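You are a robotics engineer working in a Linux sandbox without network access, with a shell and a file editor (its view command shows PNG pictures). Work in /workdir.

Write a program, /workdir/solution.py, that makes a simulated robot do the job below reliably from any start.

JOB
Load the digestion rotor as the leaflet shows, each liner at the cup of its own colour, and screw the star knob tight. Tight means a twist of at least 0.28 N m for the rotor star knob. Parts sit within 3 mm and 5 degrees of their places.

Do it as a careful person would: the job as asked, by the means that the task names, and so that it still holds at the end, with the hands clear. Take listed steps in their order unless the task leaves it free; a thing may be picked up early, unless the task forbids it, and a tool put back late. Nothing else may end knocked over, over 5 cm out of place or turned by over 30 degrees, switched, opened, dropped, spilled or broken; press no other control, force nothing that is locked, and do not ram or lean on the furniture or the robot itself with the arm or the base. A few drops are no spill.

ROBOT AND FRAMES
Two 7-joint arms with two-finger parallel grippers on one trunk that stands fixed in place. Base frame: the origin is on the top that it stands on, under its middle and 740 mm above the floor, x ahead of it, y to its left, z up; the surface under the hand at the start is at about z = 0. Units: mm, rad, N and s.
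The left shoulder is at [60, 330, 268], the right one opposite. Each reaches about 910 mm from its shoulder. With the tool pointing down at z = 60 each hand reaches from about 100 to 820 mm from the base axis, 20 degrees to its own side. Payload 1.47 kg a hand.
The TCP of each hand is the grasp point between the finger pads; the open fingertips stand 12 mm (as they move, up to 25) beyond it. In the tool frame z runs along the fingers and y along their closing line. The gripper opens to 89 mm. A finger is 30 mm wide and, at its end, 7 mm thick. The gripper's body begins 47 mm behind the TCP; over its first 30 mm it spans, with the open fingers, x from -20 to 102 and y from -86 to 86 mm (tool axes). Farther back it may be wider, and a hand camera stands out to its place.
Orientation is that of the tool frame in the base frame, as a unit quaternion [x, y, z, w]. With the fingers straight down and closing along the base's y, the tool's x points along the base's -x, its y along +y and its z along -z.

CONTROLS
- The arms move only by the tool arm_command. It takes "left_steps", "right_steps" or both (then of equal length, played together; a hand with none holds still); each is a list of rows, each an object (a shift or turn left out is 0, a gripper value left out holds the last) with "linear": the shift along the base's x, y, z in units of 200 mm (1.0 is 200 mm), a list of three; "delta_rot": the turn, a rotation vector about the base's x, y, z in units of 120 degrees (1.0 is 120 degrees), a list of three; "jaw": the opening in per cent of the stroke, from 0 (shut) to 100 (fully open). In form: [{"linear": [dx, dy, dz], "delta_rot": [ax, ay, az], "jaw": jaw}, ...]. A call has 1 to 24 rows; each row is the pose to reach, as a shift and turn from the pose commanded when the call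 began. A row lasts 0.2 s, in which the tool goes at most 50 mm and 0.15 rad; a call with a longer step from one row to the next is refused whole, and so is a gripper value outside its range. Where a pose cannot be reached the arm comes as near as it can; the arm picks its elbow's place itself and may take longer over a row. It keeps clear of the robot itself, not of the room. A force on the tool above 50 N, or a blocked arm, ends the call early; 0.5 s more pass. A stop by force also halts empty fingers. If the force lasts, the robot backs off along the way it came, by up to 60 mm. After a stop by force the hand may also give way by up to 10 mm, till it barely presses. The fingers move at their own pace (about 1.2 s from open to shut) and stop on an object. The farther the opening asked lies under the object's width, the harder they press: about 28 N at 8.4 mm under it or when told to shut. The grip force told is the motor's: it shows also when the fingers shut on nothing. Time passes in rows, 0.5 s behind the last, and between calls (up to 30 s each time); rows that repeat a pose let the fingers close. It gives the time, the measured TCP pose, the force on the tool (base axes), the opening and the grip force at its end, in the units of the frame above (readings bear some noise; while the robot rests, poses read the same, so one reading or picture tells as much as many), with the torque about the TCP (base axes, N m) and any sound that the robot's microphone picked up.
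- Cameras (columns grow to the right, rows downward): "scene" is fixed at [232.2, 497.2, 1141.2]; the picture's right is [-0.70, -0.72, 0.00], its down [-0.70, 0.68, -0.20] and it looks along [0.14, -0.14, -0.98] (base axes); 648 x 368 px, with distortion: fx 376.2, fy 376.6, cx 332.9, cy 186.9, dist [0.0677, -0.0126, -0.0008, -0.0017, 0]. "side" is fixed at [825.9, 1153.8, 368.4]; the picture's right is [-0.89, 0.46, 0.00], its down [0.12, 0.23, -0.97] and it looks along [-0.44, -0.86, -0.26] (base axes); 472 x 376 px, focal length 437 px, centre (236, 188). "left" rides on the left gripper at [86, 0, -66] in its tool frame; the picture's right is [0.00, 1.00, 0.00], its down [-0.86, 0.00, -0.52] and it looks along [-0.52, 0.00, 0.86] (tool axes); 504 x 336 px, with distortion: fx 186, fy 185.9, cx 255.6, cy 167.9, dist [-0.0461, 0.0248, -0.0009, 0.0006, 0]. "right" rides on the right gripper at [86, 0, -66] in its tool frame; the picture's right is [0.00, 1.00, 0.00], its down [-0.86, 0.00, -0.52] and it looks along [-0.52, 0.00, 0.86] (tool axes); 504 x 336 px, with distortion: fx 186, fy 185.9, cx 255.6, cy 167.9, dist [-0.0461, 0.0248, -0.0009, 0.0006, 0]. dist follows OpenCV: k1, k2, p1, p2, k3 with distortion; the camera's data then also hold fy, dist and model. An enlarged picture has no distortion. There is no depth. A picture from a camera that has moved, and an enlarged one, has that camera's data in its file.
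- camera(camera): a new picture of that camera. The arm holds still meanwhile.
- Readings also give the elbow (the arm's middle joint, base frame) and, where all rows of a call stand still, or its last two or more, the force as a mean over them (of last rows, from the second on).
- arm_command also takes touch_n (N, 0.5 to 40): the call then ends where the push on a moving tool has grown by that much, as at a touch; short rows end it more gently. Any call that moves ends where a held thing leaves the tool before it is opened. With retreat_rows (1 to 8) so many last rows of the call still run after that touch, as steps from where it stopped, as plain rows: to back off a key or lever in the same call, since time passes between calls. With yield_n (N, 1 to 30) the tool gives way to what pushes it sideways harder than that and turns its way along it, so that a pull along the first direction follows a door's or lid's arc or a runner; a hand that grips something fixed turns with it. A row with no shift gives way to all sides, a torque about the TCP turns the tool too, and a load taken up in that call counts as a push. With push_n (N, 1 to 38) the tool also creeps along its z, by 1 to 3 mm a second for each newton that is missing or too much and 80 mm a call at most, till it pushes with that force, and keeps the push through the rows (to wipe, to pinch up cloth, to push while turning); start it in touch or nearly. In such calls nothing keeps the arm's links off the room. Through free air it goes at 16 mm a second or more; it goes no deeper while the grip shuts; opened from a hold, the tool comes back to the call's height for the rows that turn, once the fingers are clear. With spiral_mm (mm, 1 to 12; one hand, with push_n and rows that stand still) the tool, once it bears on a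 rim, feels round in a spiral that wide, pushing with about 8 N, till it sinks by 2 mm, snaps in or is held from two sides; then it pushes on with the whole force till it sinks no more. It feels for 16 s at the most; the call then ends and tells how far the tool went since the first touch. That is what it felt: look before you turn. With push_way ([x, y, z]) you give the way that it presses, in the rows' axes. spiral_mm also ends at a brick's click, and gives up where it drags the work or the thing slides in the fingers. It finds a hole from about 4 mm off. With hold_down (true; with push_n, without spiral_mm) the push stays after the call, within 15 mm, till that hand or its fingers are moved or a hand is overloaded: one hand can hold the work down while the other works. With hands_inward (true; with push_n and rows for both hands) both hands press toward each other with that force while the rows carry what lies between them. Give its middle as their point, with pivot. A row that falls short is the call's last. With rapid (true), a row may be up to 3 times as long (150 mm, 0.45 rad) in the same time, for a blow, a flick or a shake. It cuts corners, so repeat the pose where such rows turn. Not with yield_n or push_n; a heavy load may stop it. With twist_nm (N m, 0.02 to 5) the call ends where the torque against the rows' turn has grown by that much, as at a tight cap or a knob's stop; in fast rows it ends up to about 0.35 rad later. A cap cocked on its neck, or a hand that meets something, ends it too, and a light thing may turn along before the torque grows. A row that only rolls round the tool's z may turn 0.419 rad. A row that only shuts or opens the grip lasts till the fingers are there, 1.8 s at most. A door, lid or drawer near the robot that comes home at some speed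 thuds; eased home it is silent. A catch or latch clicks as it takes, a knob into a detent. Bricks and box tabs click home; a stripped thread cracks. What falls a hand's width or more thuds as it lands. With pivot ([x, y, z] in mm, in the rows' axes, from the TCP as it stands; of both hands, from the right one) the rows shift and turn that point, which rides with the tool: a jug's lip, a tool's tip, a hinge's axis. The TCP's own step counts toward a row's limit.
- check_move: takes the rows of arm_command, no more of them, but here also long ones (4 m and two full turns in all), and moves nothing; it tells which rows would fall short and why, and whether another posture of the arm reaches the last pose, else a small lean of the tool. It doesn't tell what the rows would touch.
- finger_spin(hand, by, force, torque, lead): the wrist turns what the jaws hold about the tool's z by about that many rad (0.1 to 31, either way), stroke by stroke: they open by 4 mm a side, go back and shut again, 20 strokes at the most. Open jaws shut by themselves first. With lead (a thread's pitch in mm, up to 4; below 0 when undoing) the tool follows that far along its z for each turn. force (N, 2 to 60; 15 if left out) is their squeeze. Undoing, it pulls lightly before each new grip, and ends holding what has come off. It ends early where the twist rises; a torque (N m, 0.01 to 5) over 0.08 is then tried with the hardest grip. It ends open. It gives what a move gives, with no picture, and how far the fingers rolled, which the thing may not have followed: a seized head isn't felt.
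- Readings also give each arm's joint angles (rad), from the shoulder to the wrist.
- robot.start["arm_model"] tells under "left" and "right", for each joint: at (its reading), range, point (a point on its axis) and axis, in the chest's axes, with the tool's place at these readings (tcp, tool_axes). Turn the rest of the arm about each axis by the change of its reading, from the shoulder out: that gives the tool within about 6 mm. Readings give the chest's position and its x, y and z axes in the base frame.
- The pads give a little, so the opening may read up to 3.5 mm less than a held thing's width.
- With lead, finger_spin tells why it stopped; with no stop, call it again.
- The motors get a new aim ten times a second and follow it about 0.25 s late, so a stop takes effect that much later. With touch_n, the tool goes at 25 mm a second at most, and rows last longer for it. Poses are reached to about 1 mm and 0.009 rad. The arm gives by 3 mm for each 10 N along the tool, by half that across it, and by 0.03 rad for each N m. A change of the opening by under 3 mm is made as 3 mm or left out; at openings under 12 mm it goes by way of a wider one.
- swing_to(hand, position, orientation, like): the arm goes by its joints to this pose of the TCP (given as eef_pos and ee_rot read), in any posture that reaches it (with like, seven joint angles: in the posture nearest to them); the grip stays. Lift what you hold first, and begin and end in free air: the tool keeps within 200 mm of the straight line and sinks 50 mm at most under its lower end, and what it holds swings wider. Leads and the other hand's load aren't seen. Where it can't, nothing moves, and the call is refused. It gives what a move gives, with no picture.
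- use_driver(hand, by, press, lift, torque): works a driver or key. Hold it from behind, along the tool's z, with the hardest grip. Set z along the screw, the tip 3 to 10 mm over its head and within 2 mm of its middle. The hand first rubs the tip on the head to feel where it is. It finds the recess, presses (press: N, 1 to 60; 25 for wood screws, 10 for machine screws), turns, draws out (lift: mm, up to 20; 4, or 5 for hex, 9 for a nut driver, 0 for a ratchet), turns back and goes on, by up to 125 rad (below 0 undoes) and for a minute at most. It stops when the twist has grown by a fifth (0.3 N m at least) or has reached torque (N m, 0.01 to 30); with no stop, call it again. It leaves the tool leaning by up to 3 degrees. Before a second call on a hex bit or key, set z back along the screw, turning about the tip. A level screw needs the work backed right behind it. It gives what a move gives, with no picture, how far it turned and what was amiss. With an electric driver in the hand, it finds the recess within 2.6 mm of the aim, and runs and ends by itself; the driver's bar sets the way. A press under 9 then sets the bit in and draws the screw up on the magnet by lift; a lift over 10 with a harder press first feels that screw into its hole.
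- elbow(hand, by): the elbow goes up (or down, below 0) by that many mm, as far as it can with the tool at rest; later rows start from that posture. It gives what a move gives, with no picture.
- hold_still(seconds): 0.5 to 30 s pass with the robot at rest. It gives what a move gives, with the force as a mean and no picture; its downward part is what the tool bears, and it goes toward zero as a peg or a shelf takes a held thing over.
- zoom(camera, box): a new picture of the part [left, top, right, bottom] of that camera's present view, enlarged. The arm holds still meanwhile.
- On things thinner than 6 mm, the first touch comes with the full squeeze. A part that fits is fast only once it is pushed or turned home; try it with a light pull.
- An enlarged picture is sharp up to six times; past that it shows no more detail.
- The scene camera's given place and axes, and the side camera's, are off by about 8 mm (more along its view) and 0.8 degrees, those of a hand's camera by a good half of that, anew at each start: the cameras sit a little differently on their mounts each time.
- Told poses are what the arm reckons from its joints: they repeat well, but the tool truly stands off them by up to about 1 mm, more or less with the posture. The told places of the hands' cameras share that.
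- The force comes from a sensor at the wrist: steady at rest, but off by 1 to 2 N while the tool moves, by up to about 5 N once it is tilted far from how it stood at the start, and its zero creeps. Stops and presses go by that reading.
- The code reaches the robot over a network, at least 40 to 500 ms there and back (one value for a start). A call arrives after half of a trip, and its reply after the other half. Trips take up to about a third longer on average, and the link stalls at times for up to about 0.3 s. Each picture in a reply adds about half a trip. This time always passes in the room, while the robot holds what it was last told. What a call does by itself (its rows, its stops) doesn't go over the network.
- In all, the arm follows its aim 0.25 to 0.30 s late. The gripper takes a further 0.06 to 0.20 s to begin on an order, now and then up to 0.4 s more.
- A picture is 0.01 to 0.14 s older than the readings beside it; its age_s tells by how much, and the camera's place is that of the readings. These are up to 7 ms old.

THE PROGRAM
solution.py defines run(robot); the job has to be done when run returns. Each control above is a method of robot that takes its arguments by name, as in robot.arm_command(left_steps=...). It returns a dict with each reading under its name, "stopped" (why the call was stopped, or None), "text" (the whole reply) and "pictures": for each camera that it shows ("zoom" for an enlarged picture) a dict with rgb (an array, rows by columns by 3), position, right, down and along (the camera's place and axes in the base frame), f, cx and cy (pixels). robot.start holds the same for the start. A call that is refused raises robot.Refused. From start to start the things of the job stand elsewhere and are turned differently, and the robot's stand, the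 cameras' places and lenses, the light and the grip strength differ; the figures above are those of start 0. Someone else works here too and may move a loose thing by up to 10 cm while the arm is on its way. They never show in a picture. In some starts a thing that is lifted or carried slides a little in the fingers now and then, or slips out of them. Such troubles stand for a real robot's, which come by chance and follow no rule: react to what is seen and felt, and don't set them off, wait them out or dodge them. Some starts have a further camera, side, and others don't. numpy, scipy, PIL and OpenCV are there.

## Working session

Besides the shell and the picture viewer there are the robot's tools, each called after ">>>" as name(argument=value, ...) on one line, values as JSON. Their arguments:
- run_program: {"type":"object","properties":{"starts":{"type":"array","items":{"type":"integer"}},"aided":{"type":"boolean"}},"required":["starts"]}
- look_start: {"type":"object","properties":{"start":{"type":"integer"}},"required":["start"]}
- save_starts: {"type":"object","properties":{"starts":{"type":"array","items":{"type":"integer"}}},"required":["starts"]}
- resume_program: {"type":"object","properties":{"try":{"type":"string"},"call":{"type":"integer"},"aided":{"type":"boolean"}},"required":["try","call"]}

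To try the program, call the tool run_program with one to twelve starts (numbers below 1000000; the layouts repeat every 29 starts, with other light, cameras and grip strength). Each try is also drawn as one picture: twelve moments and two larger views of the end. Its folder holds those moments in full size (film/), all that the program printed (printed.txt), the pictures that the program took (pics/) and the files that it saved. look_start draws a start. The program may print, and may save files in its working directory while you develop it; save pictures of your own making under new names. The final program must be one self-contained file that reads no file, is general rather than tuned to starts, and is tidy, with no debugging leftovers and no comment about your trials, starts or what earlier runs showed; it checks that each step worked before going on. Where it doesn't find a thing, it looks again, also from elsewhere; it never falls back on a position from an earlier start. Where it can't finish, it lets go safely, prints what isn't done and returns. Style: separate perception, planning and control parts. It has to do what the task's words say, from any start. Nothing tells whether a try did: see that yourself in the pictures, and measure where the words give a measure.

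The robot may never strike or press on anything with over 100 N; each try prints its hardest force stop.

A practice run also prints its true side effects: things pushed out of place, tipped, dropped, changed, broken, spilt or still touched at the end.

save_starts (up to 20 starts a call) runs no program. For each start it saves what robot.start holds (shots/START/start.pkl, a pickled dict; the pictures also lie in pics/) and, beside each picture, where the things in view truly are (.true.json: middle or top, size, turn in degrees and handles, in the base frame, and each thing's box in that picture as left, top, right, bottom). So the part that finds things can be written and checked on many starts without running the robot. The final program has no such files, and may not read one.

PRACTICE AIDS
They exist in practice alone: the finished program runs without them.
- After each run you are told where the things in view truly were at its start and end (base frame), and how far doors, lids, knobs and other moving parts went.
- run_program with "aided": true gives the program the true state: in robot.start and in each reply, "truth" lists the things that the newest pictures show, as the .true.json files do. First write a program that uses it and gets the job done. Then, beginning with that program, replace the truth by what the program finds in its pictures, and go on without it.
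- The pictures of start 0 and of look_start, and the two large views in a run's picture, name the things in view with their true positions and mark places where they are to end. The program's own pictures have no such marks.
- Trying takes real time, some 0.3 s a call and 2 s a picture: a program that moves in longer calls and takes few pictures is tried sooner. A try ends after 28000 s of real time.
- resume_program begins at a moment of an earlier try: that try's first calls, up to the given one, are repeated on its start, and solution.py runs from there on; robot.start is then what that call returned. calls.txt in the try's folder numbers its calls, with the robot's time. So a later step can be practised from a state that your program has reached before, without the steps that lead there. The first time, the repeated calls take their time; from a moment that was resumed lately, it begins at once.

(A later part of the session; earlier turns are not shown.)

```bash
cd /workdir && cat src/e_planning.py
```

```text
# ======================================================================================
# Planning
# ======================================================================================

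DOWN = np.diag([1.0, -1.0, -1.0])   # the tool with its fingers straight down and its camera toward +x
FULL_GAP = 88.8
OVER_PARTS = 122.0                  # a height that clears every part standing on the table
OVER_ROTOR = SPINDLE_TOP + 15
MOST_ROLL = 2.4                     # of the wrist, either way from having the camera outward
PICK_SPARE, RELEASE_SPARE = 14.0, 9.0   # by how much the fingers open wider than a part
KNOB_STEP = KNOB.period / 2             # grips this far apart each have one pad on a lobe and one across two
LEANS = (0, 10, -10, 20, -20, 30, -30, 40)  # degrees


@dataclass(frozen=True)
class Grip:
    width: float
    depths: tuple   # of the fingertips under the part's top: a deep, secure one, then any that needs less room


GRIPS = {SLEEVE: Grip(40.0, (44.0, 18.0)), LINER: Grip(32.0, (42.0, 17.0)), LID: Grip(18.0, (13.0,)),
         CROSS: Grip(48.0, (18.0,)), KNOB: Grip(42.0, (17.0,))}


# ---- The shapes of the robot and the room ---------------------------------------------

def tool_turn(yaw, lean=0.0):
    """The tool with its camera toward `yaw` and its fingertips leaning away from the camera."""
    return turn(yaw) @ DOWN @ spin([0.0, -lean, 0.0])


def fingertip(gap):
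    """How far the fingertips stand beyond the TCP."""
    return np.sqrt(59 ** 2 - (gap / 2 - 7.5) ** 2) - 34


def box_skin(step, *ranges):
    """Points on the faces of a box."""
    axes = [np.linspace(low, high, max(int(np.ceil((high - low) / step)), 1) + 1) for low, high in ranges]
    points = np.array(list(itertools.product(*axes)))
    return points[np.any(np.isclose(points[..., None], np.array(ranges)), axis=(1, 2))]


@lru_cache
def hand_skin(gap):
    """Points on the hand and its camera, in the tool frame."""
    tip, inner = fingertip(gap), gap / 2
    link_y, link_z = 52 + 0.39 * gap, -39 - 0.31 * gap
    finger = np.vstack([box_skin(11, (-16, 16), (inner, inner + 7), (tip - 9, tip)),
                        box_skin(11, (-16, 16), (inner, inner + 14), (tip - 40, tip - 9)),
                        *(box_skin(16, (-16, 16), (y - 8, y), (z - 20, z))
                          for y, z in np.linspace((inner + 17, tip - 42), (link_y, link_z), 4))])
    return np.vstack([finger, finger * [1, -1, 1],
                      box_skin(14, (-27, 27), (-51, 51), (-70, -47)), box_skin(19, (-37, 37), (-51, 51), (-155, -70)),
                      box_skin(12, (-55, -37), (-17, 17), (-120, -84)), box_skin(14, (75, 108), (-14, 14), (-100, -64)),
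                      box_skin(14, (50, 75), (-14, 14), (-125, -90))])


def thing_skin(thing):
    """Points on a thing's solids."""
    return thing.pose.place(np.vstack([arc(radius, z, 12, (x, y))[0] for x, y, radius, bottom, top in thing.kind.solids
                                       for z in np.linspace(bottom, top, int((top - bottom) / 25) + 2)]))


def fingers(tool, gap):
    """The fingers as a thing that hides others from the hand's camera."""
    tip = fingertip(gap)
    pads = [(x, side * (gap / 2 + 6), 7.0, tip - 40, tip + 1) for x in (-11, 0, 11) for side in (-1, 1)]
    links = [(x, side * (gap / 2 + y), 14.0, -70, tip - z) for x in (-6, 6) for side in (-1, 1) for y, z in ((13, 30), (30, 50))]
    return Thing(Kind("fingers", tuple(pads + links)), tool)


def rod(start, end, radius):
    axis = np.asarray(end, float) - start
    length = np.linalg.norm(axis)
    return Thing(Kind("rod", ((0, 0, radius, -0.6 * radius, length + 0.6 * radius),)),
                 Pose(np.asarray(start, float), turn_between(UP, axis / length)))


MAST = [Thing(Kind("mast", ((0, 0, 47.0, 0, 87.0),) + tuple((x, y, 18.0, 85.0, 106.0) for x in range(-105, 57, 20)
                                                            for y in (-12, 12))), Pose.standing(0, 0)),
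        rod((-5, 0, 105), (-190, 0, 815), 19.0)]


@dataclass
class Room:
    """What is in an arm's way: things, the leaflet (known to within `doubt`) and the wall behind it."""
    things: list
    leaflet: Pose
    doubt: float = 0.0

    def without(self, *things):
        return replace(self, things=[thing for thing in self.things if thing not in things])

    def cleared(self, spot, *kinds):
        """The room without the things of these kinds that stand at a spot."""
        return self.without(*(thing for thing in self.things if thing.kind in kinds and level_distance(thing.pose.p, spot) < 10))

    def behind_leaflet(self, points):
        """The distance of points from the leaflet and the wall."""
        across, back, up = np.moveaxis((points - self.leaflet.p) @ self.leaflet.R, -1, 0)
        stand = np.maximum(np.maximum(np.abs(across) - LEAFLET_WIDTH / 2, up - LEAFLET_LENGTH * np.cos(LEAFLET_LEAN)),
                           up * np.sin(LEAFLET_LEAN) - back * np.cos(LEAFLET_LEAN))
        return np.minimum(stand, WALL_BEHIND_LEAFLET - back) - self.doubt

    def distance(self, points, horizon=120.0):
        """The distance of points from the nearest obstacle, exact up to `horizon`."""
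        distance = self.behind_leaflet(points)
        for thing in self.things:
            centre, radius = thing.ball
            near = ((points - centre) ** 2).sum(-1) < (radius + horizon) ** 2
            distance[near] = np.minimum(distance[near], distance_to(thing, points[near]))
        return distance

    def could_stand(self, spots):
        """Whether a part's middle could be over these spots of the table."""
        return self.distance(spots * [1, 1, 0] + 6 * UP, 30.0) > 8


class Linkage:
    """An arm in the posture that keeps its elbow up, in the upright plane through its wrist."""
    FOREARM_KINK = 0.222
    WRIST_SPAN = 144.0, 636.0   # least and greatest distance from the shoulder
    COLUMN_RADIUS = 67.0        # the robot keeps its hand out of this
    KEEP_OUT = 62.0             # and its two arms this far apart

    def __init__(self, model, chest):
        joints, tool = chest.place(model["point"]), chest.place(model["tcp"])
        self.shoulder = joints[1]
        self.upper, self.fore = np.linalg.norm(joints[3] - joints[1]), np.linalg.norm(joints[5] - joints[3])
        self.back = (tool - joints[5]) @ chest.R @ model["tool_axes"][2]
        self.aside = np.sqrt(np.sum((tool - joints[5]) ** 2) - self.back ** 2)
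        self.sense = np.sign(model["axis"][0][2])

    def posture(self, p, R):
        """For tool poses: the arm's bends (shoulder, elbow, wrist, behind the tool), and its slack in mm."""
        along = R[..., 2]
        hub = p - self.back * along
        forearm = toward(heading(hub - self.shoulder))
        for _ in range(3):
            outward = unit(forearm - along * (forearm * along).sum(-1, keepdims=True))
            wrist = hub - self.aside * outward
            ray = wrist - self.shoulder
            span, radius, level = np.linalg.norm(ray, axis=-1), level_distance(ray, 0), toward(heading(ray))
            cosine = (self.upper ** 2 + span ** 2 - self.fore ** 2) / (2 * self.upper * span)
            rise = (np.arctan2(ray[..., 2], radius) + np.arccos(np.clip(cosine, -1, 1)))[..., None]
            elbow = self.shoulder + self.upper * (level * np.cos(rise) + UP * np.sin(rise))
            drop = np.arcsin(unit(wrist - elbow)[..., 2:]) - self.FOREARM_KINK
            forearm = level * np.cos(drop) + UP * np.sin(drop)
        bend = -(along * (UP * np.cos(drop) - level * np.sin(drop))).sum(-1)
        roll = np.arccos(np.clip((R[..., 0] * outward).sum(-1), -1, 1))
        slack = np.min([span - self.WRIST_SPAN[0], self.WRIST_SPAN[1] - span,
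                        level_distance(hub, self.shoulder) - self.aside - 45,
                        200 * (bend - 0.25), 200 * (MOST_ROLL - roll), 200 * (2.9 - np.abs(heading(ray)))], axis=0)
        return np.stack([np.broadcast_to(self.shoulder, p.shape), elbow, wrist, hub], axis=-2), slack

    def roll(self, tool):
        return wrap(heading(tool.R[:, 0]) - heading(tool.p - self.shoulder))

    def shape(self, tool, elbow=None, spare=KEEP_OUT):
        """The whole arm as things, thicker by `spare`."""
        shoulder, planned, wrist, hub = self.posture(tool.p, tool.R)[0]
        elbow = planned if elbow is None else elbow
        links = [(shoulder * [1, 1, 0] + 28 * UP, shoulder, 52.0), (shoulder, elbow, 65.0), (elbow, wrist, 65.0),
                 (wrist, hub, 55.0), (hub, tool.p, 55.0), (*tool.place([[0, -60, -60], [0, 60, -60]]), 45.0),
                 (*tool.place([[0, 0, -95], [85, 0, -85]]), 38.0)]
        return [rod(start, end, radius + spare) for start, end, radius in links]

    def margins(self, room, tools, skin):
        """For each tool pose, how far the arm and `skin` keep from the room, and its slack."""
        p, R = np.array([tool.p for tool in tools]), np.array([tool.R for tool in tools])
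        bends, slack = self.posture(p, R)
        links = np.concatenate([bends, (p - 155 * R[..., 2])[:, None]], axis=1)
        links = np.linspace(links[:, :-1], links[:, 1:], 8, axis=2)
        arm = (room.distance(links) - np.array([60, 58, 48, 45])[:, None]).min((1, 2))
        points = skin @ R.transpose(0, 2, 1) + p[:, None]
        column = np.hypot(level_distance(points, self.shoulder), np.maximum(points[..., 2] - self.shoulder[2], 0))
        hand = np.minimum(room.distance(points, 45.0), column - self.COLUMN_RADIUS).min(1)
        return np.minimum(arm, hand), slack


# ---- Where to grip, and where to look from --------------------------------------------

def grip_pose(kind, yaw, lean, depth):
    """The tool in a part's own frame, gripping it. A leaning pad takes the part near its lower corner."""
    R = tool_turn(yaw, lean)
    contact = np.array([18 * lean, 0.0, fingertip(GRIPS[kind].width)])
    corner_drop = (16 - 18 * abs(lean)) * np.sin(abs(lean))
    return Pose((kind.height - depth + corner_drop) * UP - R @ contact, R)


def turns_of(kind):
    """Turns about the vertical at which a part may be set down."""
    return np.arange(0, 2 * np.pi - 0.01, kind.period if kind is CROSS else np.pi / 18)


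def best_descents(arm, room, tools, gap, rise, penalties=0.0):
    """Tool poses that the hand can come straight down to from `rise` above: (worth, pose), best first."""
    slack = np.min([arm.posture(np.array([tool.p + height * UP for tool in tools]), np.array([tool.R for tool in tools]))[1]
                    for height in np.linspace(0, rise, 4)], axis=0)
    ranked = []
    for tool, spare, penalty in zip(tools, slack, np.broadcast_to(penalties, len(tools))):
        if spare > 0:
            heights = np.linspace(0, rise, int(rise / 35) + 2)
            margin = arm.margins(room, [tool.raised(height) for height in heights], hand_skin(gap))[0].min()
            if margin > 1:
                worth = min(margin, 14) - 2 * max(5 - margin, 0) + 0.1 * min(spare, 30) - 1.5 * abs(arm.roll(tool)) - penalty
                ranked.append((worth, tool))
    return sorted(ranked, key=lambda item: -item[0])


def pick_poses(arm, room, part, lean, depth, rise=OVER_PARTS):
    grip = GRIPS[part.kind]
    yaws = KNOB_STEP * (np.arange(10) + 0.5) if part.kind is KNOB else np.arange(24) * np.pi / 12
    upright = Pose.standing(*part.pose.p, yaw=part.pose.yaw)
    tools = [upright @ grip_pose(part.kind, yaw, lean, depth) for yaw in yaws]
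    return best_descents(arm, room.without(part), tools, grip.width + PICK_SPARE, rise)


def put_poses(arm, room, kind, hold, place, rise, view=None):
    """Tool poses that set a held part (at `hold` in the tool frame) at `place`, the camera toward `view` if given."""
    tools = [place @ Pose.standing(0, 0, yaw=yaw) @ hold.inverse() for yaw in turns_of(kind)]
    askew = 0.0 if view is None else np.abs(wrap(np.array([tool.yaw for tool in tools]) - view))
    return best_descents(arm, room, tools, GRIPS[kind].width + RELEASE_SPARE, rise, 6 * np.maximum(askew - 1.3, 0))


def free_turns(arm, room, tool):
    """How far the hand on the knob can turn back and on, as whole numbers of steps (back first)."""
    limits = []
    for way in (1, -1):
        tools = [Pose(tool.p, turn(way * half * KNOB_STEP / 2) @ tool.R) for half in range(1, 17)]
        margin, slack = arm.margins(room, tools, hand_skin(GRIPS[KNOB].width + PICK_SPARE))
        limits.append(way * (int(np.argmin(np.append((margin > 6) & (slack > 0), False))) // 2))
    return limits


# ---- Ways through the air -------------------------------------------------------------

def polar(arm, tool):
    """A tool pose as heading, radius, height, roll and tilt (two numbers) about the arm's column."""
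    angle, roll = heading(tool.p - arm.shoulder), arm.roll(tool)
    tilt = Rotation.from_matrix(turn(-angle - roll) @ tool.R @ DOWN).as_rotvec()
    return np.array([angle, level_distance(tool.p, arm.shoulder), tool.p[2], roll, *tilt])


def from_polar(arm, x):
    return Pose(arm.shoulder * [1, 1, 0] + x[1] * toward(x[0]) + x[2] * UP, turn(x[0] + x[3]) @ spin(x[4:]) @ DOWN)


def polar_leg(arm, start, end):
    """Tool poses a row apart from one polar pose to another."""
    change = end - start
    length = np.linalg.norm([change[0] * max(start[1], end[1]), change[1], change[2]])
    angle = abs(change[0] + change[3]) + np.linalg.norm(change[4:])
    count = int(np.ceil(max(length / 40, angle / 0.135)))
    return [from_polar(arm, start + change * step / count) for step in range(1, count + 1)]


def detours(a, b):
    """Lists of stops that lead from one polar pose to another, the plainest first."""
    def by_way_of(radii, lift, slant=0.0):
        stops = [a + slant * (b - a), b + slant * (a - b)]
        for stop, radius in zip(stops, radii):
            stop[1:3] = radius, max(a[2], b[2]) + lift
        return [a, *stops, b]

    yield [a, b]
    for lift, bulge, slant in sorted(itertools.product((0, 40, 90, 160), (0, 70, -70, 150, -150), (0.0, 0.25)),
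                                     key=lambda detour: detour[0] + abs(detour[1]) + 100 * detour[2]):
        yield by_way_of((a[1] + bulge, b[1] + bulge), lift, slant)
    for lift, radius in itertools.product((0, 70, 150), (min(a[1], b[1]), 350, 230)):
        yield by_way_of((radius, radius), lift)


def plan_way(arm, room, start, goal, skin, roll=None):
    """Legs of tool poses from start to goal that keep clear of the room, or None."""
    a, b = polar(arm, start), polar(arm, goal)
    if roll is not None:
        a[3] = roll + wrap(a[3] - roll)
    margins, slacks = arm.margins(room, [start, goal], skin)
    best, best_cost = None, np.inf
    for stops in detours(a, b):
        legs = [leg for leg in (polar_leg(arm, *pair) for pair in zip(stops, stops[1:])) if leg]
        tools = [tool for leg in legs for tool in leg]
        if not tools:
            return []
        if arm.posture(np.array([tool.p for tool in tools]), np.array([tool.R for tool in tools]))[1].min() < min(*slacks, 0) - 5:
            continue
        margin = arm.margins(room, tools, skin)[0]
        gone = np.array([[np.linalg.norm(tool.p - end.p) for end in (start, goal)] for tool in tools])
        wanted = np.minimum((margins - 2 + 0.15 * gone).min(1), 22.0)
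        cost = np.maximum(wanted - margin, 0).max()
        if cost < best_cost and margin.min() > min(*margins, 10.0) - 3:
            best, best_cost = legs, cost
        if best_cost == 0:
            break
    return best


def parking_poses(arm, room, work):
    """Poses for an idle arm that it can swing to from the last spot of the work, the farthest from them all first."""
    angles = np.radians(np.arange(-160, 161, 10))
    home = np.abs(angles - heading(work[-1] - arm.shoulder)).argmin()
    found = []
    for radius, height in ((190, 550), (260, 470), (260, 550), (330, 470), (330, 550), (450, 420), (450, 500)):
        tools = [from_polar(arm, np.array([angle, radius, height, 0, 0, 0, 0])) for angle in angles]
        margin, slack = arm.margins(room, tools, hand_skin(FULL_GAP))
        free = (margin > 20) & (slack > 0)
        for i, tool in enumerate(tools):
            if free[min(i, home):max(i, home) + 1].all():
                bends = np.vstack([arm.posture(tool.p, tool.R)[0][1:], tool.place([100, 0, 0])])
                distances = level_distance(bends[:, None], work).min(1)
                found.append((distances.min() + 0.2 * distances.mean() + 0.2 * height, tool))
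    return [tool for _, tool in sorted(found, key=lambda item: -item[0])]


def viewing_pose(arm, room, spot, height, roll, skin):
    """A free pose with this roll, as nearly at `height` over the spot as may be; or None."""
    angle, radius = heading(spot - arm.shoulder), level_distance(spot, arm.shoulder)
    changes = sorted(itertools.product((0, 40, -40, 90, -90, -160, -240), (0, 50, 100)), key=lambda c: abs(c[0]) + c[1])
    for outward, upward in changes:
        tool = from_polar(arm, np.array([angle, radius + outward, height + upward, roll, 0, 0, 0]))
        margin, slack = arm.margins(room, [tool], skin)
        if margin[0] > 20 and slack[0] > 0:
            return tool
    return None
```

```bash
cd /workdir && cat src/g_control.py
```

```text
# ======================================================================================
# Control
# ======================================================================================

class Trouble(Exception):
    """A step went otherwise than planned; after a new look it may be tried again."""


def straight(start, goal, step=40.0):
    """Tool poses a row apart along a straight line."""
    shift, rotation = goal.p - start.p, Rotation.from_matrix(goal.R @ start.R.T).as_rotvec()
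    count = int(np.ceil(max(np.linalg.norm(shift) / step, np.linalg.norm(rotation) / 0.12, 1)))
    return [Pose(start.p + shift * i / count, spin(rotation * i / count) @ start.R) for i in range(1, count + 1)]


class Hand:
    """One arm with its gripper and camera."""
    ROWS_IN_A_CALL = 22

    def __init__(self, robot, side):
        self.robot, self.side, self.reading = robot, side, robot.start
        chest = Pose(np.array(self.reading["chest position"]), np.array(self.reading["chest axes"]).T)
        self.arm = Linkage(self.reading["arm_model"][side], chest)
        self.mount = np.zeros(6)
        self.lens = Picture(self.reading["pictures"][side], self.mount)
        self.camera_in_tool = self.tool.inverse() @ self.lens.told
        self.calibrated = False
        self.held = None   # the part in the fingers, with its pose in the tool frame

    # ---- Readings

    def read(self, name):
        return np.asarray(self.reading[f"{self.side}_{name}"], float)

    @property
    def tool(self):
        return Pose(self.read("eef_pos"), Rotation.from_quat(self.read("ee_rot")).as_matrix())

    @property
    def gap(self):
        return float(self.read("finger_gap"))

    @property
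    def load(self):
        """The held part, in the base frame."""
        return replace(self.held, pose=self.tool @ self.held.pose)

    def shape(self, spare=Linkage.KEEP_OUT):
        return self.arm.shape(self.tool, self.read("elbow"), spare)

    def skin(self):
        skin = hand_skin(round(self.gap))
        return skin if self.held is None else np.vstack([skin, thing_skin(self.held)])

    def grips(self, kind):
        """Whether the fingers press on something as wide as this kind of part."""
        return -5.0 < self.gap - GRIPS[kind].width < 3.0 and self.read("finger_force") > 5

    # ---- Pictures

    def picture(self):
        return Picture(self.robot.camera(camera=self.side)["pictures"][self.side], self.mount)

    def close_up(self, points):
        """An enlarged picture that holds these points."""
        view = copy(self.lens)
        view.told = self.tool @ self.camera_in_tool
        pixels = np.clip(view.project(points), 0, view.size)
        size = view.size * np.clip(((np.ptp(pixels, axis=0) + 8) / view.size).max(), 1 / 6, 1)
        corner = np.clip((pixels.min(0) + pixels.max(0) - size) / 2, 0, view.size - size)
        box = [int(round(edge)) for edge in (*corner, *(corner + size))]
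        return Picture(self.robot.zoom(camera=self.side, box=box)["pictures"]["zoom"], self.mount)

    # ---- Moves

    def rows(self, tools):
        now = self.tool
        return [{"linear": ((tool.p - now.p) / 200).tolist(),
                 "delta_rot": (Rotation.from_matrix(tool.R @ now.R.T).as_rotvec() / np.radians(120)).tolist()}
                for tool in tools]

    def call(self, method, **arguments):
        """One order to the robot; returns why it was stopped, or None."""
        try:
            self.reading = getattr(self.robot, method)(**arguments)
        except self.robot.Refused as refusal:
            raise Trouble(f"the robot refused a move: {refusal}")
        return self.reading["stopped"]

    def play(self, tools, **options):
        """Goes through tool poses, a row each; returns why it was stopped, or None."""
        calls = -(-len(tools) // self.ROWS_IN_A_CALL)
        for indices in np.array_split(np.arange(len(tools)), calls):
            stopped = self.call("arm_command", **{f"{self.side}_steps": self.rows([tools[i] for i in indices])}, **options)
            if stopped:
                return stopped
            if not self.tool.is_near(tools[indices[-1]], 9.0, 0.1):
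                log("short", self.reading["text"][:400])
                raise Trouble("the hand fell short of its goal")
        return None

    def check_way(self, goal):
        """Makes sure that the arm can go straight to a pose."""
        reply = self.robot.check_move(**{f"{self.side}_steps": self.rows(straight(self.tool, goal, 25.0))})
        if "fall short" in reply["text"]:
            log("check", reply["text"][:400])
            raise Trouble("the arm can't reach the pose")

    def follow(self, legs):
        """Goes along legs of tool poses, coming to rest at each corner."""
        tools = [tool for leg in legs for tool in leg + leg[-1:]]
        if not tools:
            return
        stopped = self.play(tools + tools[-1:])
        if stopped:
            raise Trouble(f"a move was stopped: {stopped}")
        if not self.tool.is_near(tools[-1], 4.0, 0.055):
            raise Trouble("the hand fell short of its goal")

    def move(self, goal, step=40.0):
        self.follow([straight(self.tool, goal, step)])

    def travel(self, goal, room):
        """Goes to a pose by a way that keeps clear of the room, and puts the elbow up."""
        roll = -self.arm.sense * self.read("joint angles")[6]
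        legs = plan_way(self.arm, room, self.tool, goal, self.skin(), roll)
        if legs is None:
            raise Trouble("there is no free way")
        self.follow(legs)
        tool = self.tool
        if np.linalg.norm(self.arm.posture(tool.p, tool.R)[0][1] - self.read("elbow")) > 70:
            self.call("elbow", hand=self.side, by=200)

    def feel_down(self, goal, edges=(), touch=4.0):
        """Goes straight down to a pose, slowly past the given tool heights; returns whether it touched."""
        heights, z = [], self.tool.p[2]
        while z > goal.p[2]:
            room_below = min([z - edge - 3.0 for edge in edges if z > edge - 2.5], default=20.0)
            z = max(z - np.clip(room_below, 1.2, 20.0), goal.p[2])
            heights.append(z)
        return bool(heights) and self.play([goal.raised(z - goal.p[2]) for z in heights], touch_n=touch) is not None

    def twist(self, angle, step=0.25, pitch=0.0, **options):
        """Turns the hand about the vertical, following a thread's pitch; returns why it was stopped, or None."""
        count = int(np.ceil(abs(angle) / step))
        rows = [{"linear": [0.0, 0.0, turned * pitch / (2 * np.pi) / 200], "delta_rot": [0.0, 0.0, turned / np.radians(120)]}
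                for turned in np.linspace(0, angle, count + 1)[1:].tolist()]
        return self.call("arm_command", **{f"{self.side}_steps": rows}, **options) if rows else None

    def set_gap(self, gap):
        self.call("arm_command", **{f"{self.side}_steps": [{"jaw": float(np.clip(100 * gap / FULL_GAP, 0, 100))}]})

    def release(self):
        self.set_gap(GRIPS[self.held.kind].width + RELEASE_SPARE)
        self.held = None


class Wrench:
    """A hand round the knob, which turns it clockwise in strokes between two limits (in knob steps from `tool`)."""

    def __init__(self, hand, tool, back, on):
        self.hand = hand
        self.tool = Pose(tool.p, turn(back * KNOB_STEP) @ tool.R)   # where the first stroke begins
        self.stroke = (back - on) * KNOB_STEP
        self.first, self.last = back, on
        self.used = 0.0    # of the present stroke
        self.sunk = 0.0    # mm of thread since the start
        self.zero = None   # the torque read with open fingers

    @property
    def twist(self):
        return self.hand.read("moment")[2] - self.zero

    def take_hold(self, needed):
        """Grips the knob with that much of the stroke still to come, going back for it if need be."""
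        hand = self.hand
        if self.zero is not None and self.stroke - self.used >= needed:
            return
        hand.set_gap(GRIPS[KNOB].width + PICK_SPARE)
        back = KNOB_STEP * np.floor(self.used / KNOB_STEP + 0.1)
        if hand.twist(back, step=0.4):
            raise Trouble("the hand was stopped on its way back")
        self.used -= back
        hand.move(Pose(self.tool.p - self.sunk * UP, turn(hand.tool.yaw) @ DOWN))
        self.zero = hand.read("moment")[2]
        hand.set_gap(GRIPS[KNOB].width - 10)
        if not hand.grips(KNOB):
            raise Trouble("the fingers did not close on the knob")

    def turn_on(self, angle, **options):
        start = self.hand.tool.yaw
        stopped = self.hand.twist(-angle, pitch=THREAD_PITCH, **options)
        turned = (start - self.hand.tool.yaw + 0.3) % (2 * np.pi) - 0.3
        self.used += turned
        self.sunk += turned * THREAD_PITCH / (2 * np.pi)
        if angle > 0.02: log("  turned", angle, turned, self.sunk, self.hand.tool.p - self.tool.p + self.sunk * UP, self.hand.gap, self.hand.read("contact_force"), self.hand.read("moment"), self.twist)
        return stopped

    def run(self, slowly):
        """Turns the knob on while it goes lightly; returns whether it met resistance."""
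        self.take_hold(0.3)
        step = 0.11 if slowly else 0.25
        return self.turn_on(min(self.stroke - self.used, 22 * step), step=step, twist_nm=0.1) is not None

    def tighten(self, wanted):
        """Turns on in small steps until the twist is what is wanted; returns the greatest twist.

        A single reading chatters while the pads are loaded, so the twist is the mean of the last few.
        """
        self.take_hold(0.9)
        readings, best = [], 0.0
        while best < wanted and len(readings) < (55 if best > 0.15 else 30):
            self.turn_on(0.016)
            readings.append(self.twist)
            best = max(best, sum(readings[-7:]) / 7)
        log("  tight", best, len(readings), np.array(readings[-14:]))
        return best
```

```bash
cd /workdir && sed -n 1,345p src/i_job.py
```

```text
# ======================================================================================
# The job
# ======================================================================================

class Unfinished(Exception):
    """The job can't be carried on."""


class RotorInDoubt(Trouble):
    """The rotor, or what is on it, is not as it was thought to be."""


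SEAT_HEIGHTS = {SLEEVE: 14.0, LINER: 14.0, LID: 110.0, CROSS: 123.0, KNOB: 153.0}   # of a seated part's underside
AIMED_TWIST, LEAST_TWIST = 0.43, 0.34   # N m, both with a margin over the 0.28 that is asked
SUPPORTS = {LINER: SLEEVE, LID: LINER}
GOOD_PLAN = 6.0   # the worth from which no better plan is looked for
SURE = 0.5   # the outline score from which a thing counts as seen


@dataclass(frozen=True)
class Seat:
    """Where a part belongs: at one of the four cups, or on the spindle."""
    kind: Kind
    cup: int = None
    colour: str = None

    def __str__(self):
        return self.kind.name + (f" at the {self.colour} cup" if self.colour else "")

    @property
    def pose(self):
        """In the rotor's frame."""
        middle = np.zeros(3) if self.cup is None else CUP_CIRCLE * toward(self.cup * np.pi / 2)
        return Pose.standing(*middle[:2], SEAT_HEIGHTS[self.kind])

    @property
    def rim(self):
        """The height at which the part's underside meets what it goes into or over."""
        if self.kind in SUPPORTS:
            return SEAT_HEIGHTS[SUPPORTS[self.kind]] + SUPPORTS[self.kind].height
        return CUP_TOP if self.kind is SLEEVE else SPINDLE_TOP

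    @property
    def hover(self):
        """The height at which the part's underside is carried over the rotor."""
        return max(OVER_ROTOR, self.rim + (55 if self.kind is CROSS else 35))

    def let_go(self, hold):
        """How far over its seat a part is let go: a liner slides the last bit, since fingers can't follow it into its sleeve."""
        if self.kind is not LINER:
            return 0.0
        lowest = hold.inverse().place(hand_skin(GRIPS[LINER].width))[:, 2].min()
        return max(self.rim + 3.0 - self.pose.p[2] - lowest, 0.0)

    def holds(self, part):
        """Whether a part, with its pose in the rotor's frame, sits well within the tolerances."""
        middle = part.kind.height / 2 * UP
        askew = abs(wrap(part.pose.yaw, np.pi / 2)) if part.kind is CROSS else 0.0
        return np.linalg.norm(part.pose.place(middle) - self.pose.place(middle)) < 2.4 and max(part.pose.tilt, askew) < 0.06

    def takes(self, part):
        return part.kind is self.kind and (part.kind is not LINER or part.colour == self.colour)


@dataclass
class Plan:
    """How a part is to be taken."""
    worth: float
    hand: Hand
    part: Thing
    tool: Pose
    direct: bool   # whether this grip can also seat it


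class Bench:
    """What is known of the table, and the looking that keeps it up to date."""

    def __init__(self, robot):
        self.robot = robot
        self.hands = [Hand(robot, side) for side in ("left", "right")]
        self.hand, self.idle = self.hands
        self.rotor = self.leaflet = self.colours = None
        self.doubt = 35.0
        self.loose = []     # parts on the table
        self.lost = []      # parts that are no longer where they were last seen
        self.loaded = {}    # seat: part, with its pose in the rotor's frame
        self.table = []     # spots where parts have stood

    # ---- What is known

    def assembly(self):
        return dict(zip(self.loaded, carried(self.rotor.pose, self.loaded.values())))

    def things(self):
        return [self.rotor, *self.assembly().values(), *self.loose]

    def room(self, other_arm=None):
        """What is in the way of the working arm, or of the idle one if the other arm's shape is given."""
        other_arm = self.idle.shape() if other_arm is None else other_arm
        return Room(self.things() + self.lost + MAST + other_arm, self.leaflet, self.doubt)

    def room_for(self, hand):
        """What will be in a hand's way once it is the working one."""
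        return self.room() if hand is self.hand else self.room(self.hand.arm.shape(self.berths(self.hand)[0]))

    def berths(self, hand):
        other = next(other for other in self.hands if other is not hand)
        return parking_poses(hand.arm, self.room([]), np.linspace(other.arm.shoulder, self.rotor.pose.p, 8))

    def screens(self, but=None):
        """What may hide a thing from the working hand's camera."""
        hand = self.hand
        near = [fingers(hand.tool, hand.gap)] + ([hand.load] if hand.held else [])
        return [thing for thing in self.things() + MAST + hand.shape(0.0)[:2] + near
                if but is None or thing.kind is not but.kind or np.linalg.norm(thing.pose.p - but.pose.p) > 12]

    def missing(self):
        """The kinds of which fewer parts are known than the kit has."""
        known = [*self.loose, *self.loaded.values(), *([self.hand.held] if self.hand.held else [])]
        return [kind for kind, count in KIT.items() if sum(part.kind is kind for part in known) < count]

    # ---- The first survey

    def survey(self):
        self.find_rotor_and_leaflet()
        self.hands.sort(key=lambda hand: level_distance(hand.arm.shoulder, self.rotor.pose.p))
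        self.take_over(self.hands[0])
        pictures = []
        for picture in self.tour(self.rotor.pose.p, 350.0):
            pictures.append(picture)
            self.look_for_parts(picture)
        leaflet, evidence = refine_leaflet(pictures, self.leaflet)
        if evidence > 0.4:
            self.leaflet, self.doubt = leaflet, 6.0
        self.search()

    def find_rotor_and_leaflet(self):
        pictures = [Picture(self.robot.start["pictures"][name]) for name in ("scene", "left", "right")]
        for roll in (0.0, 1.6, -1.6, None):
            self.leaflet, evidence = find_leaflet(pictures[-6:])
            centre = self.leaflet.place([0, -150, 0]) if evidence > 0.35 else np.array([350.0, 0, 0])
            pose, self.colours, score = max((find_rotor(picture, centre, 450) for picture in pictures[-3:]),
                                            key=lambda found: found[2])
            if evidence > 0.35 and score > 0.5:
                self.rotor = Thing(ROTOR, pose)
                return
            if roll is not None:
                for hand in self.hands:
                    start = polar(hand.arm, hand.tool)
                    hand.follow([polar_leg(hand.arm, start, np.array([start[0], 300, 500, roll, 0, 0, 0]))])
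                pictures += [Picture(self.robot.camera(camera="scene")["pictures"]["scene"])]
                pictures += [hand.picture() for hand in self.hands]
        raise Unfinished("the rotor and its leaflet were not found")

    def take_over(self, hand):
        """Makes a hand the working one, with the other arm parked."""
        self.hand, self.idle = sorted(self.hands, key=lambda other: other is not hand)
        for goal in self.berths(self.idle)[:12]:
            with suppress(Trouble):
                self.idle.travel(goal, self.room(hand.shape()))
                break
        if not hand.calibrated:
            self.calibrate()

    def visit(self, spot, height):
        """Takes the hand over a spot with its camera on four sides in turn, yielding at each."""
        rolls = np.array([-2.2, -0.75, 0.75, 2.2]) * (-1 if self.hand.arm.roll(self.hand.tool) > 0 else 1)
        for roll in rolls:
            goal = viewing_pose(self.hand.arm, self.room(), spot, height, roll, self.hand.skin())
            if goal is not None:
                with suppress(Trouble):
                    self.hand.travel(goal, self.room())
                    yield

    def tour(self, spot, height):
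        return (self.hand.picture() for _ in self.visit(spot, height))

    def calibrate(self):
        """Finds how the hand's camera sits on its mount, and with that the rotor's true place."""
        for height in (265.0, 310.0, 240.0, 285.0):
            self.hand.mount[:] = 0
            sightings = []
            for _ in self.visit(self.rotor.pose.p, height):
                picture = self.hand.close_up(self.rotor.pose.place(arc(115 if sightings else 140, 12, 16)[0]))
                rotor = self.sight_rotor(picture, 27.0)
                if rotor is not None:
                    sightings.append((picture, rotor))
                    self.rotor = Thing(ROTOR, Pose.standing(*rotor.pose.p[:2], yaw=rotor.pose.yaw))
            if len(sightings) >= 3:
                rotor, misfit = fit_mount(sightings, self.rotor, self.loaded.values())
                log("calibration", self.hand.side, self.hand.mount[:3] * 1e3, self.hand.mount[3:], misfit, [t.score for _, t in sightings])
                if misfit < 0.45:
                    self.rotor, self.hand.calibrated = rotor, True
                    return
        raise Unfinished("the rotor could not be measured")

    def sight_rotor(self, picture, depth):
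        """The rotor as it appears in a picture, from a camera whose distance is in doubt by `depth`; or None."""
        riders = self.loaded.values()
        if riders:
            rotor, colours = find_loaded_rotor(picture, self.rotor, riders, self.colours), self.colours
        else:
            pose, colours, _ = find_rotor(picture, self.rotor.pose.p, 130)
            quarter = colours.index(self.colours[0])
            rotor, colours = Thing(ROTOR, pose @ Pose.standing(0, 0, yaw=quarter * np.pi / 2)), colours[quarter:] + colours[:quarter]
        rotor = settle_at_any_depth(picture, rotor, carried(rotor.pose, riders), 4.5, depth)
        rotor = fit_pose(picture, rotor, carried(rotor.pose, riders), HELD if depth else STANDING)
        log("sight rotor", rotor.score, rotor.pose.p, rotor.pose.yaw)
        if rotor.score < 0.4:
            return None
        self.colours = colours
        return rotor

    def check_rotor(self):
        """Looks at the rotor from above until it is seen; returns whether it has moved."""
        before = self.rotor.pose
        for _ in self.visit(before.p, 330.0):
            rotor = self.sight_rotor(self.hand.close_up(before.place(arc(200, 12, 16)[0])), 0.0)
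            if rotor is not None:
                self.rotor = Thing(ROTOR, Pose.standing(*rotor.pose.p[:2], yaw=rotor.pose.yaw))
                return level_distance(rotor.pose.p, before.p) > 4 or abs(wrap(rotor.pose.yaw - before.yaw)) > 0.05
        raise Unfinished("the rotor is no longer to be seen")

    # ---- Keeping track of the loose parts

    def look_for_parts(self, picture):
        """Adds the missing parts that a wide picture hints at and a close-up bears out."""
        room = replace(self.room(), things=self.things() + MAST + [hand.shape(0.0)[0] for hand in self.hands])
        hints = find_parts(picture, self.missing(), self.rotor.pose.p, 640, self.screens(), room.could_stand)
        for hint in [hint for hint in hints if hint.score > 0.35][:20]:
            if hint.kind not in self.missing() or room.behind_leaflet(np.linspace(hint.top, picture.pose.p, 20)).min() < -room.doubt:
                continue
            close = self.hand.close_up(thing_skin(hint))
            part = fit_pose(close, settle(close, hint, self.screens(), 7.5, any_yaw=True), self.screens(), STANDING)
            if part.kind is LINER:
                part.colour = band_colour(close, part, self.screens())
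            known = [other.colour for other in [*self.loose, *self.loaded.values()]]
            named = part.kind is not LINER or part.colour not in known + [None]
            apart = all(level_distance(part.pose.p, other.pose.p) > 28 for other in self.loose)
            log("hint", hint.kind.name, hint.pose.p[:2], hint.score, part.score, part.colour, coloured_like(close, part), apart)
            if part.score > 0.6 and named and apart and coloured_like(close, part):
                self.loose.append(part)
                self.table.append(part.pose.p)
        self.lost = [part for part in self.lost if part.kind in self.missing()]

    def review(self, picture):
        """Brings the parts that a picture shows well up to date; those that are gone are looked for in it."""
        for part in list(self.loose):
            screens = self.screens(part)
            if picture.scale(part.top) < 0.5 or level_distance(part.top, picture.pose.p) > 260 \
                    or shown_share(picture, part, screens) < 0.7:
                continue
            seen = fit_pose(picture, settle(picture, part, screens, 6.0), screens, STANDING)
            if seen.score > 1.4 * SURE or seen.score > 0.7 * SURE and coloured_like(picture, seen):
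                part.pose, part.score = Pose.standing(*seen.pose.p[:2], yaw=seen.pose.yaw), seen.score
            else:
                log("gone", part.kind.name, part.pose.p, seen.score)
                self.loose.remove(part)
                self.lost.append(part)
        if self.missing():
            self.look_for_parts(picture)

    def search(self, wanted=lambda: False):
        """Looks from more and more places until all parts are known, or one that is wanted."""
        ring = self.rotor.pose.p + 300 * toward(self.leaflet.yaw + np.radians([0, 180, -60, -120]))
        spots = [part.pose.p for part in self.lost] + [self.rotor.pose.p] + list(ring)
        for spot in spots:
            if wanted() or not self.missing():
                return
            for picture in self.tour(spot, 320.0):
                self.review(picture)
                if not self.missing():
                    return


class Loader:
    """The steps of the leaflet."""
    TRIES = 7

    def __init__(self, bench):
        self.bench = bench
        self.checked = set()   # seats whose parts were seen to sit well
        self.tried = []        # tool poses that the present step has used
        self.twist = None      # of the knob, once it is tight

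    @property
    def hand(self):
        return self.bench.hand

    def seats(self):
        """All seats in the leaflet's order; within a step, the cup that is most hemmed in by the robot comes first."""
        bench = self.bench
        cups = sorted(enumerate(bench.colours), key=lambda cup: level_distance(
            bench.rotor.pose.place(Seat(SLEEVE, *cup).pose.p), bench.hands[0].arm.shoulder))
        return [Seat(kind, *cup) for kind in (SLEEVE, LINER, LID) for cup in cups] + [Seat(CROSS), Seat(KNOB)]

    def work(self):
        """Goes through the steps in their order, trying again after any trouble."""
        troubles = Counter()
        while self.twist is None:
            seat = next((seat for seat in self.seats() if seat not in self.checked), None)
            try:
                if seat is None:
                    self.twist = self.tighten()
                else:
                    self.load(seat)
            except Trouble as trouble:
                print(f"{seat or 'tightening'}: {trouble}")
                troubles[seat] += 1
                if troubles[seat] == self.TRIES:
                    raise Unfinished(f"{self.TRIES} tries at one step failed")
                with suppress(Trouble):
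                    self.recover(isinstance(trouble, RotorInDoubt))

    def load(self, seat):
        if self.hand.held and not seat.takes(self.hand.held):
            self.set_aside(seat)
        if seat not in self.bench.loaded:
            if self.hand.held is None:
                self.fetch(seat)
            self.insert(seat)
        self.inspect(seat)
        self.checked.add(seat)
        self.tried.clear()

    def untried_first(self, options):
        """Ranks (worth, tool pose) pairs anew, so that a second try differs from the first."""
        ranked = [(worth - 8 * sum(tool.is_near(other, 15.0, 0.15) for other in self.tried), tool) for worth, tool in options]
        return sorted(ranked, key=lambda option: -option[0])

    # ---- Taking a part

    def put_options(self, hand, room, seat, hold):
        """Tool poses at which a hand seats a part held in this way, best first."""
        rotor = self.bench.rotor.pose
        place = rotor @ seat.pose.raised(seat.let_go(hold))
        outward = None if seat.cup is None else heading(place.p - rotor.p)
        room = room.cleared(place.p, SLEEVE, LINER)
        return self.untried_first(put_poses(hand.arm, room, seat.kind, hold, place, seat.hover - place.p[2], outward))

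    def plans(self, hand, seat, parts):
        """Ways for a hand to take one of these parts for a seat."""
        plans, room = [], self.bench.room_for(hand)
```

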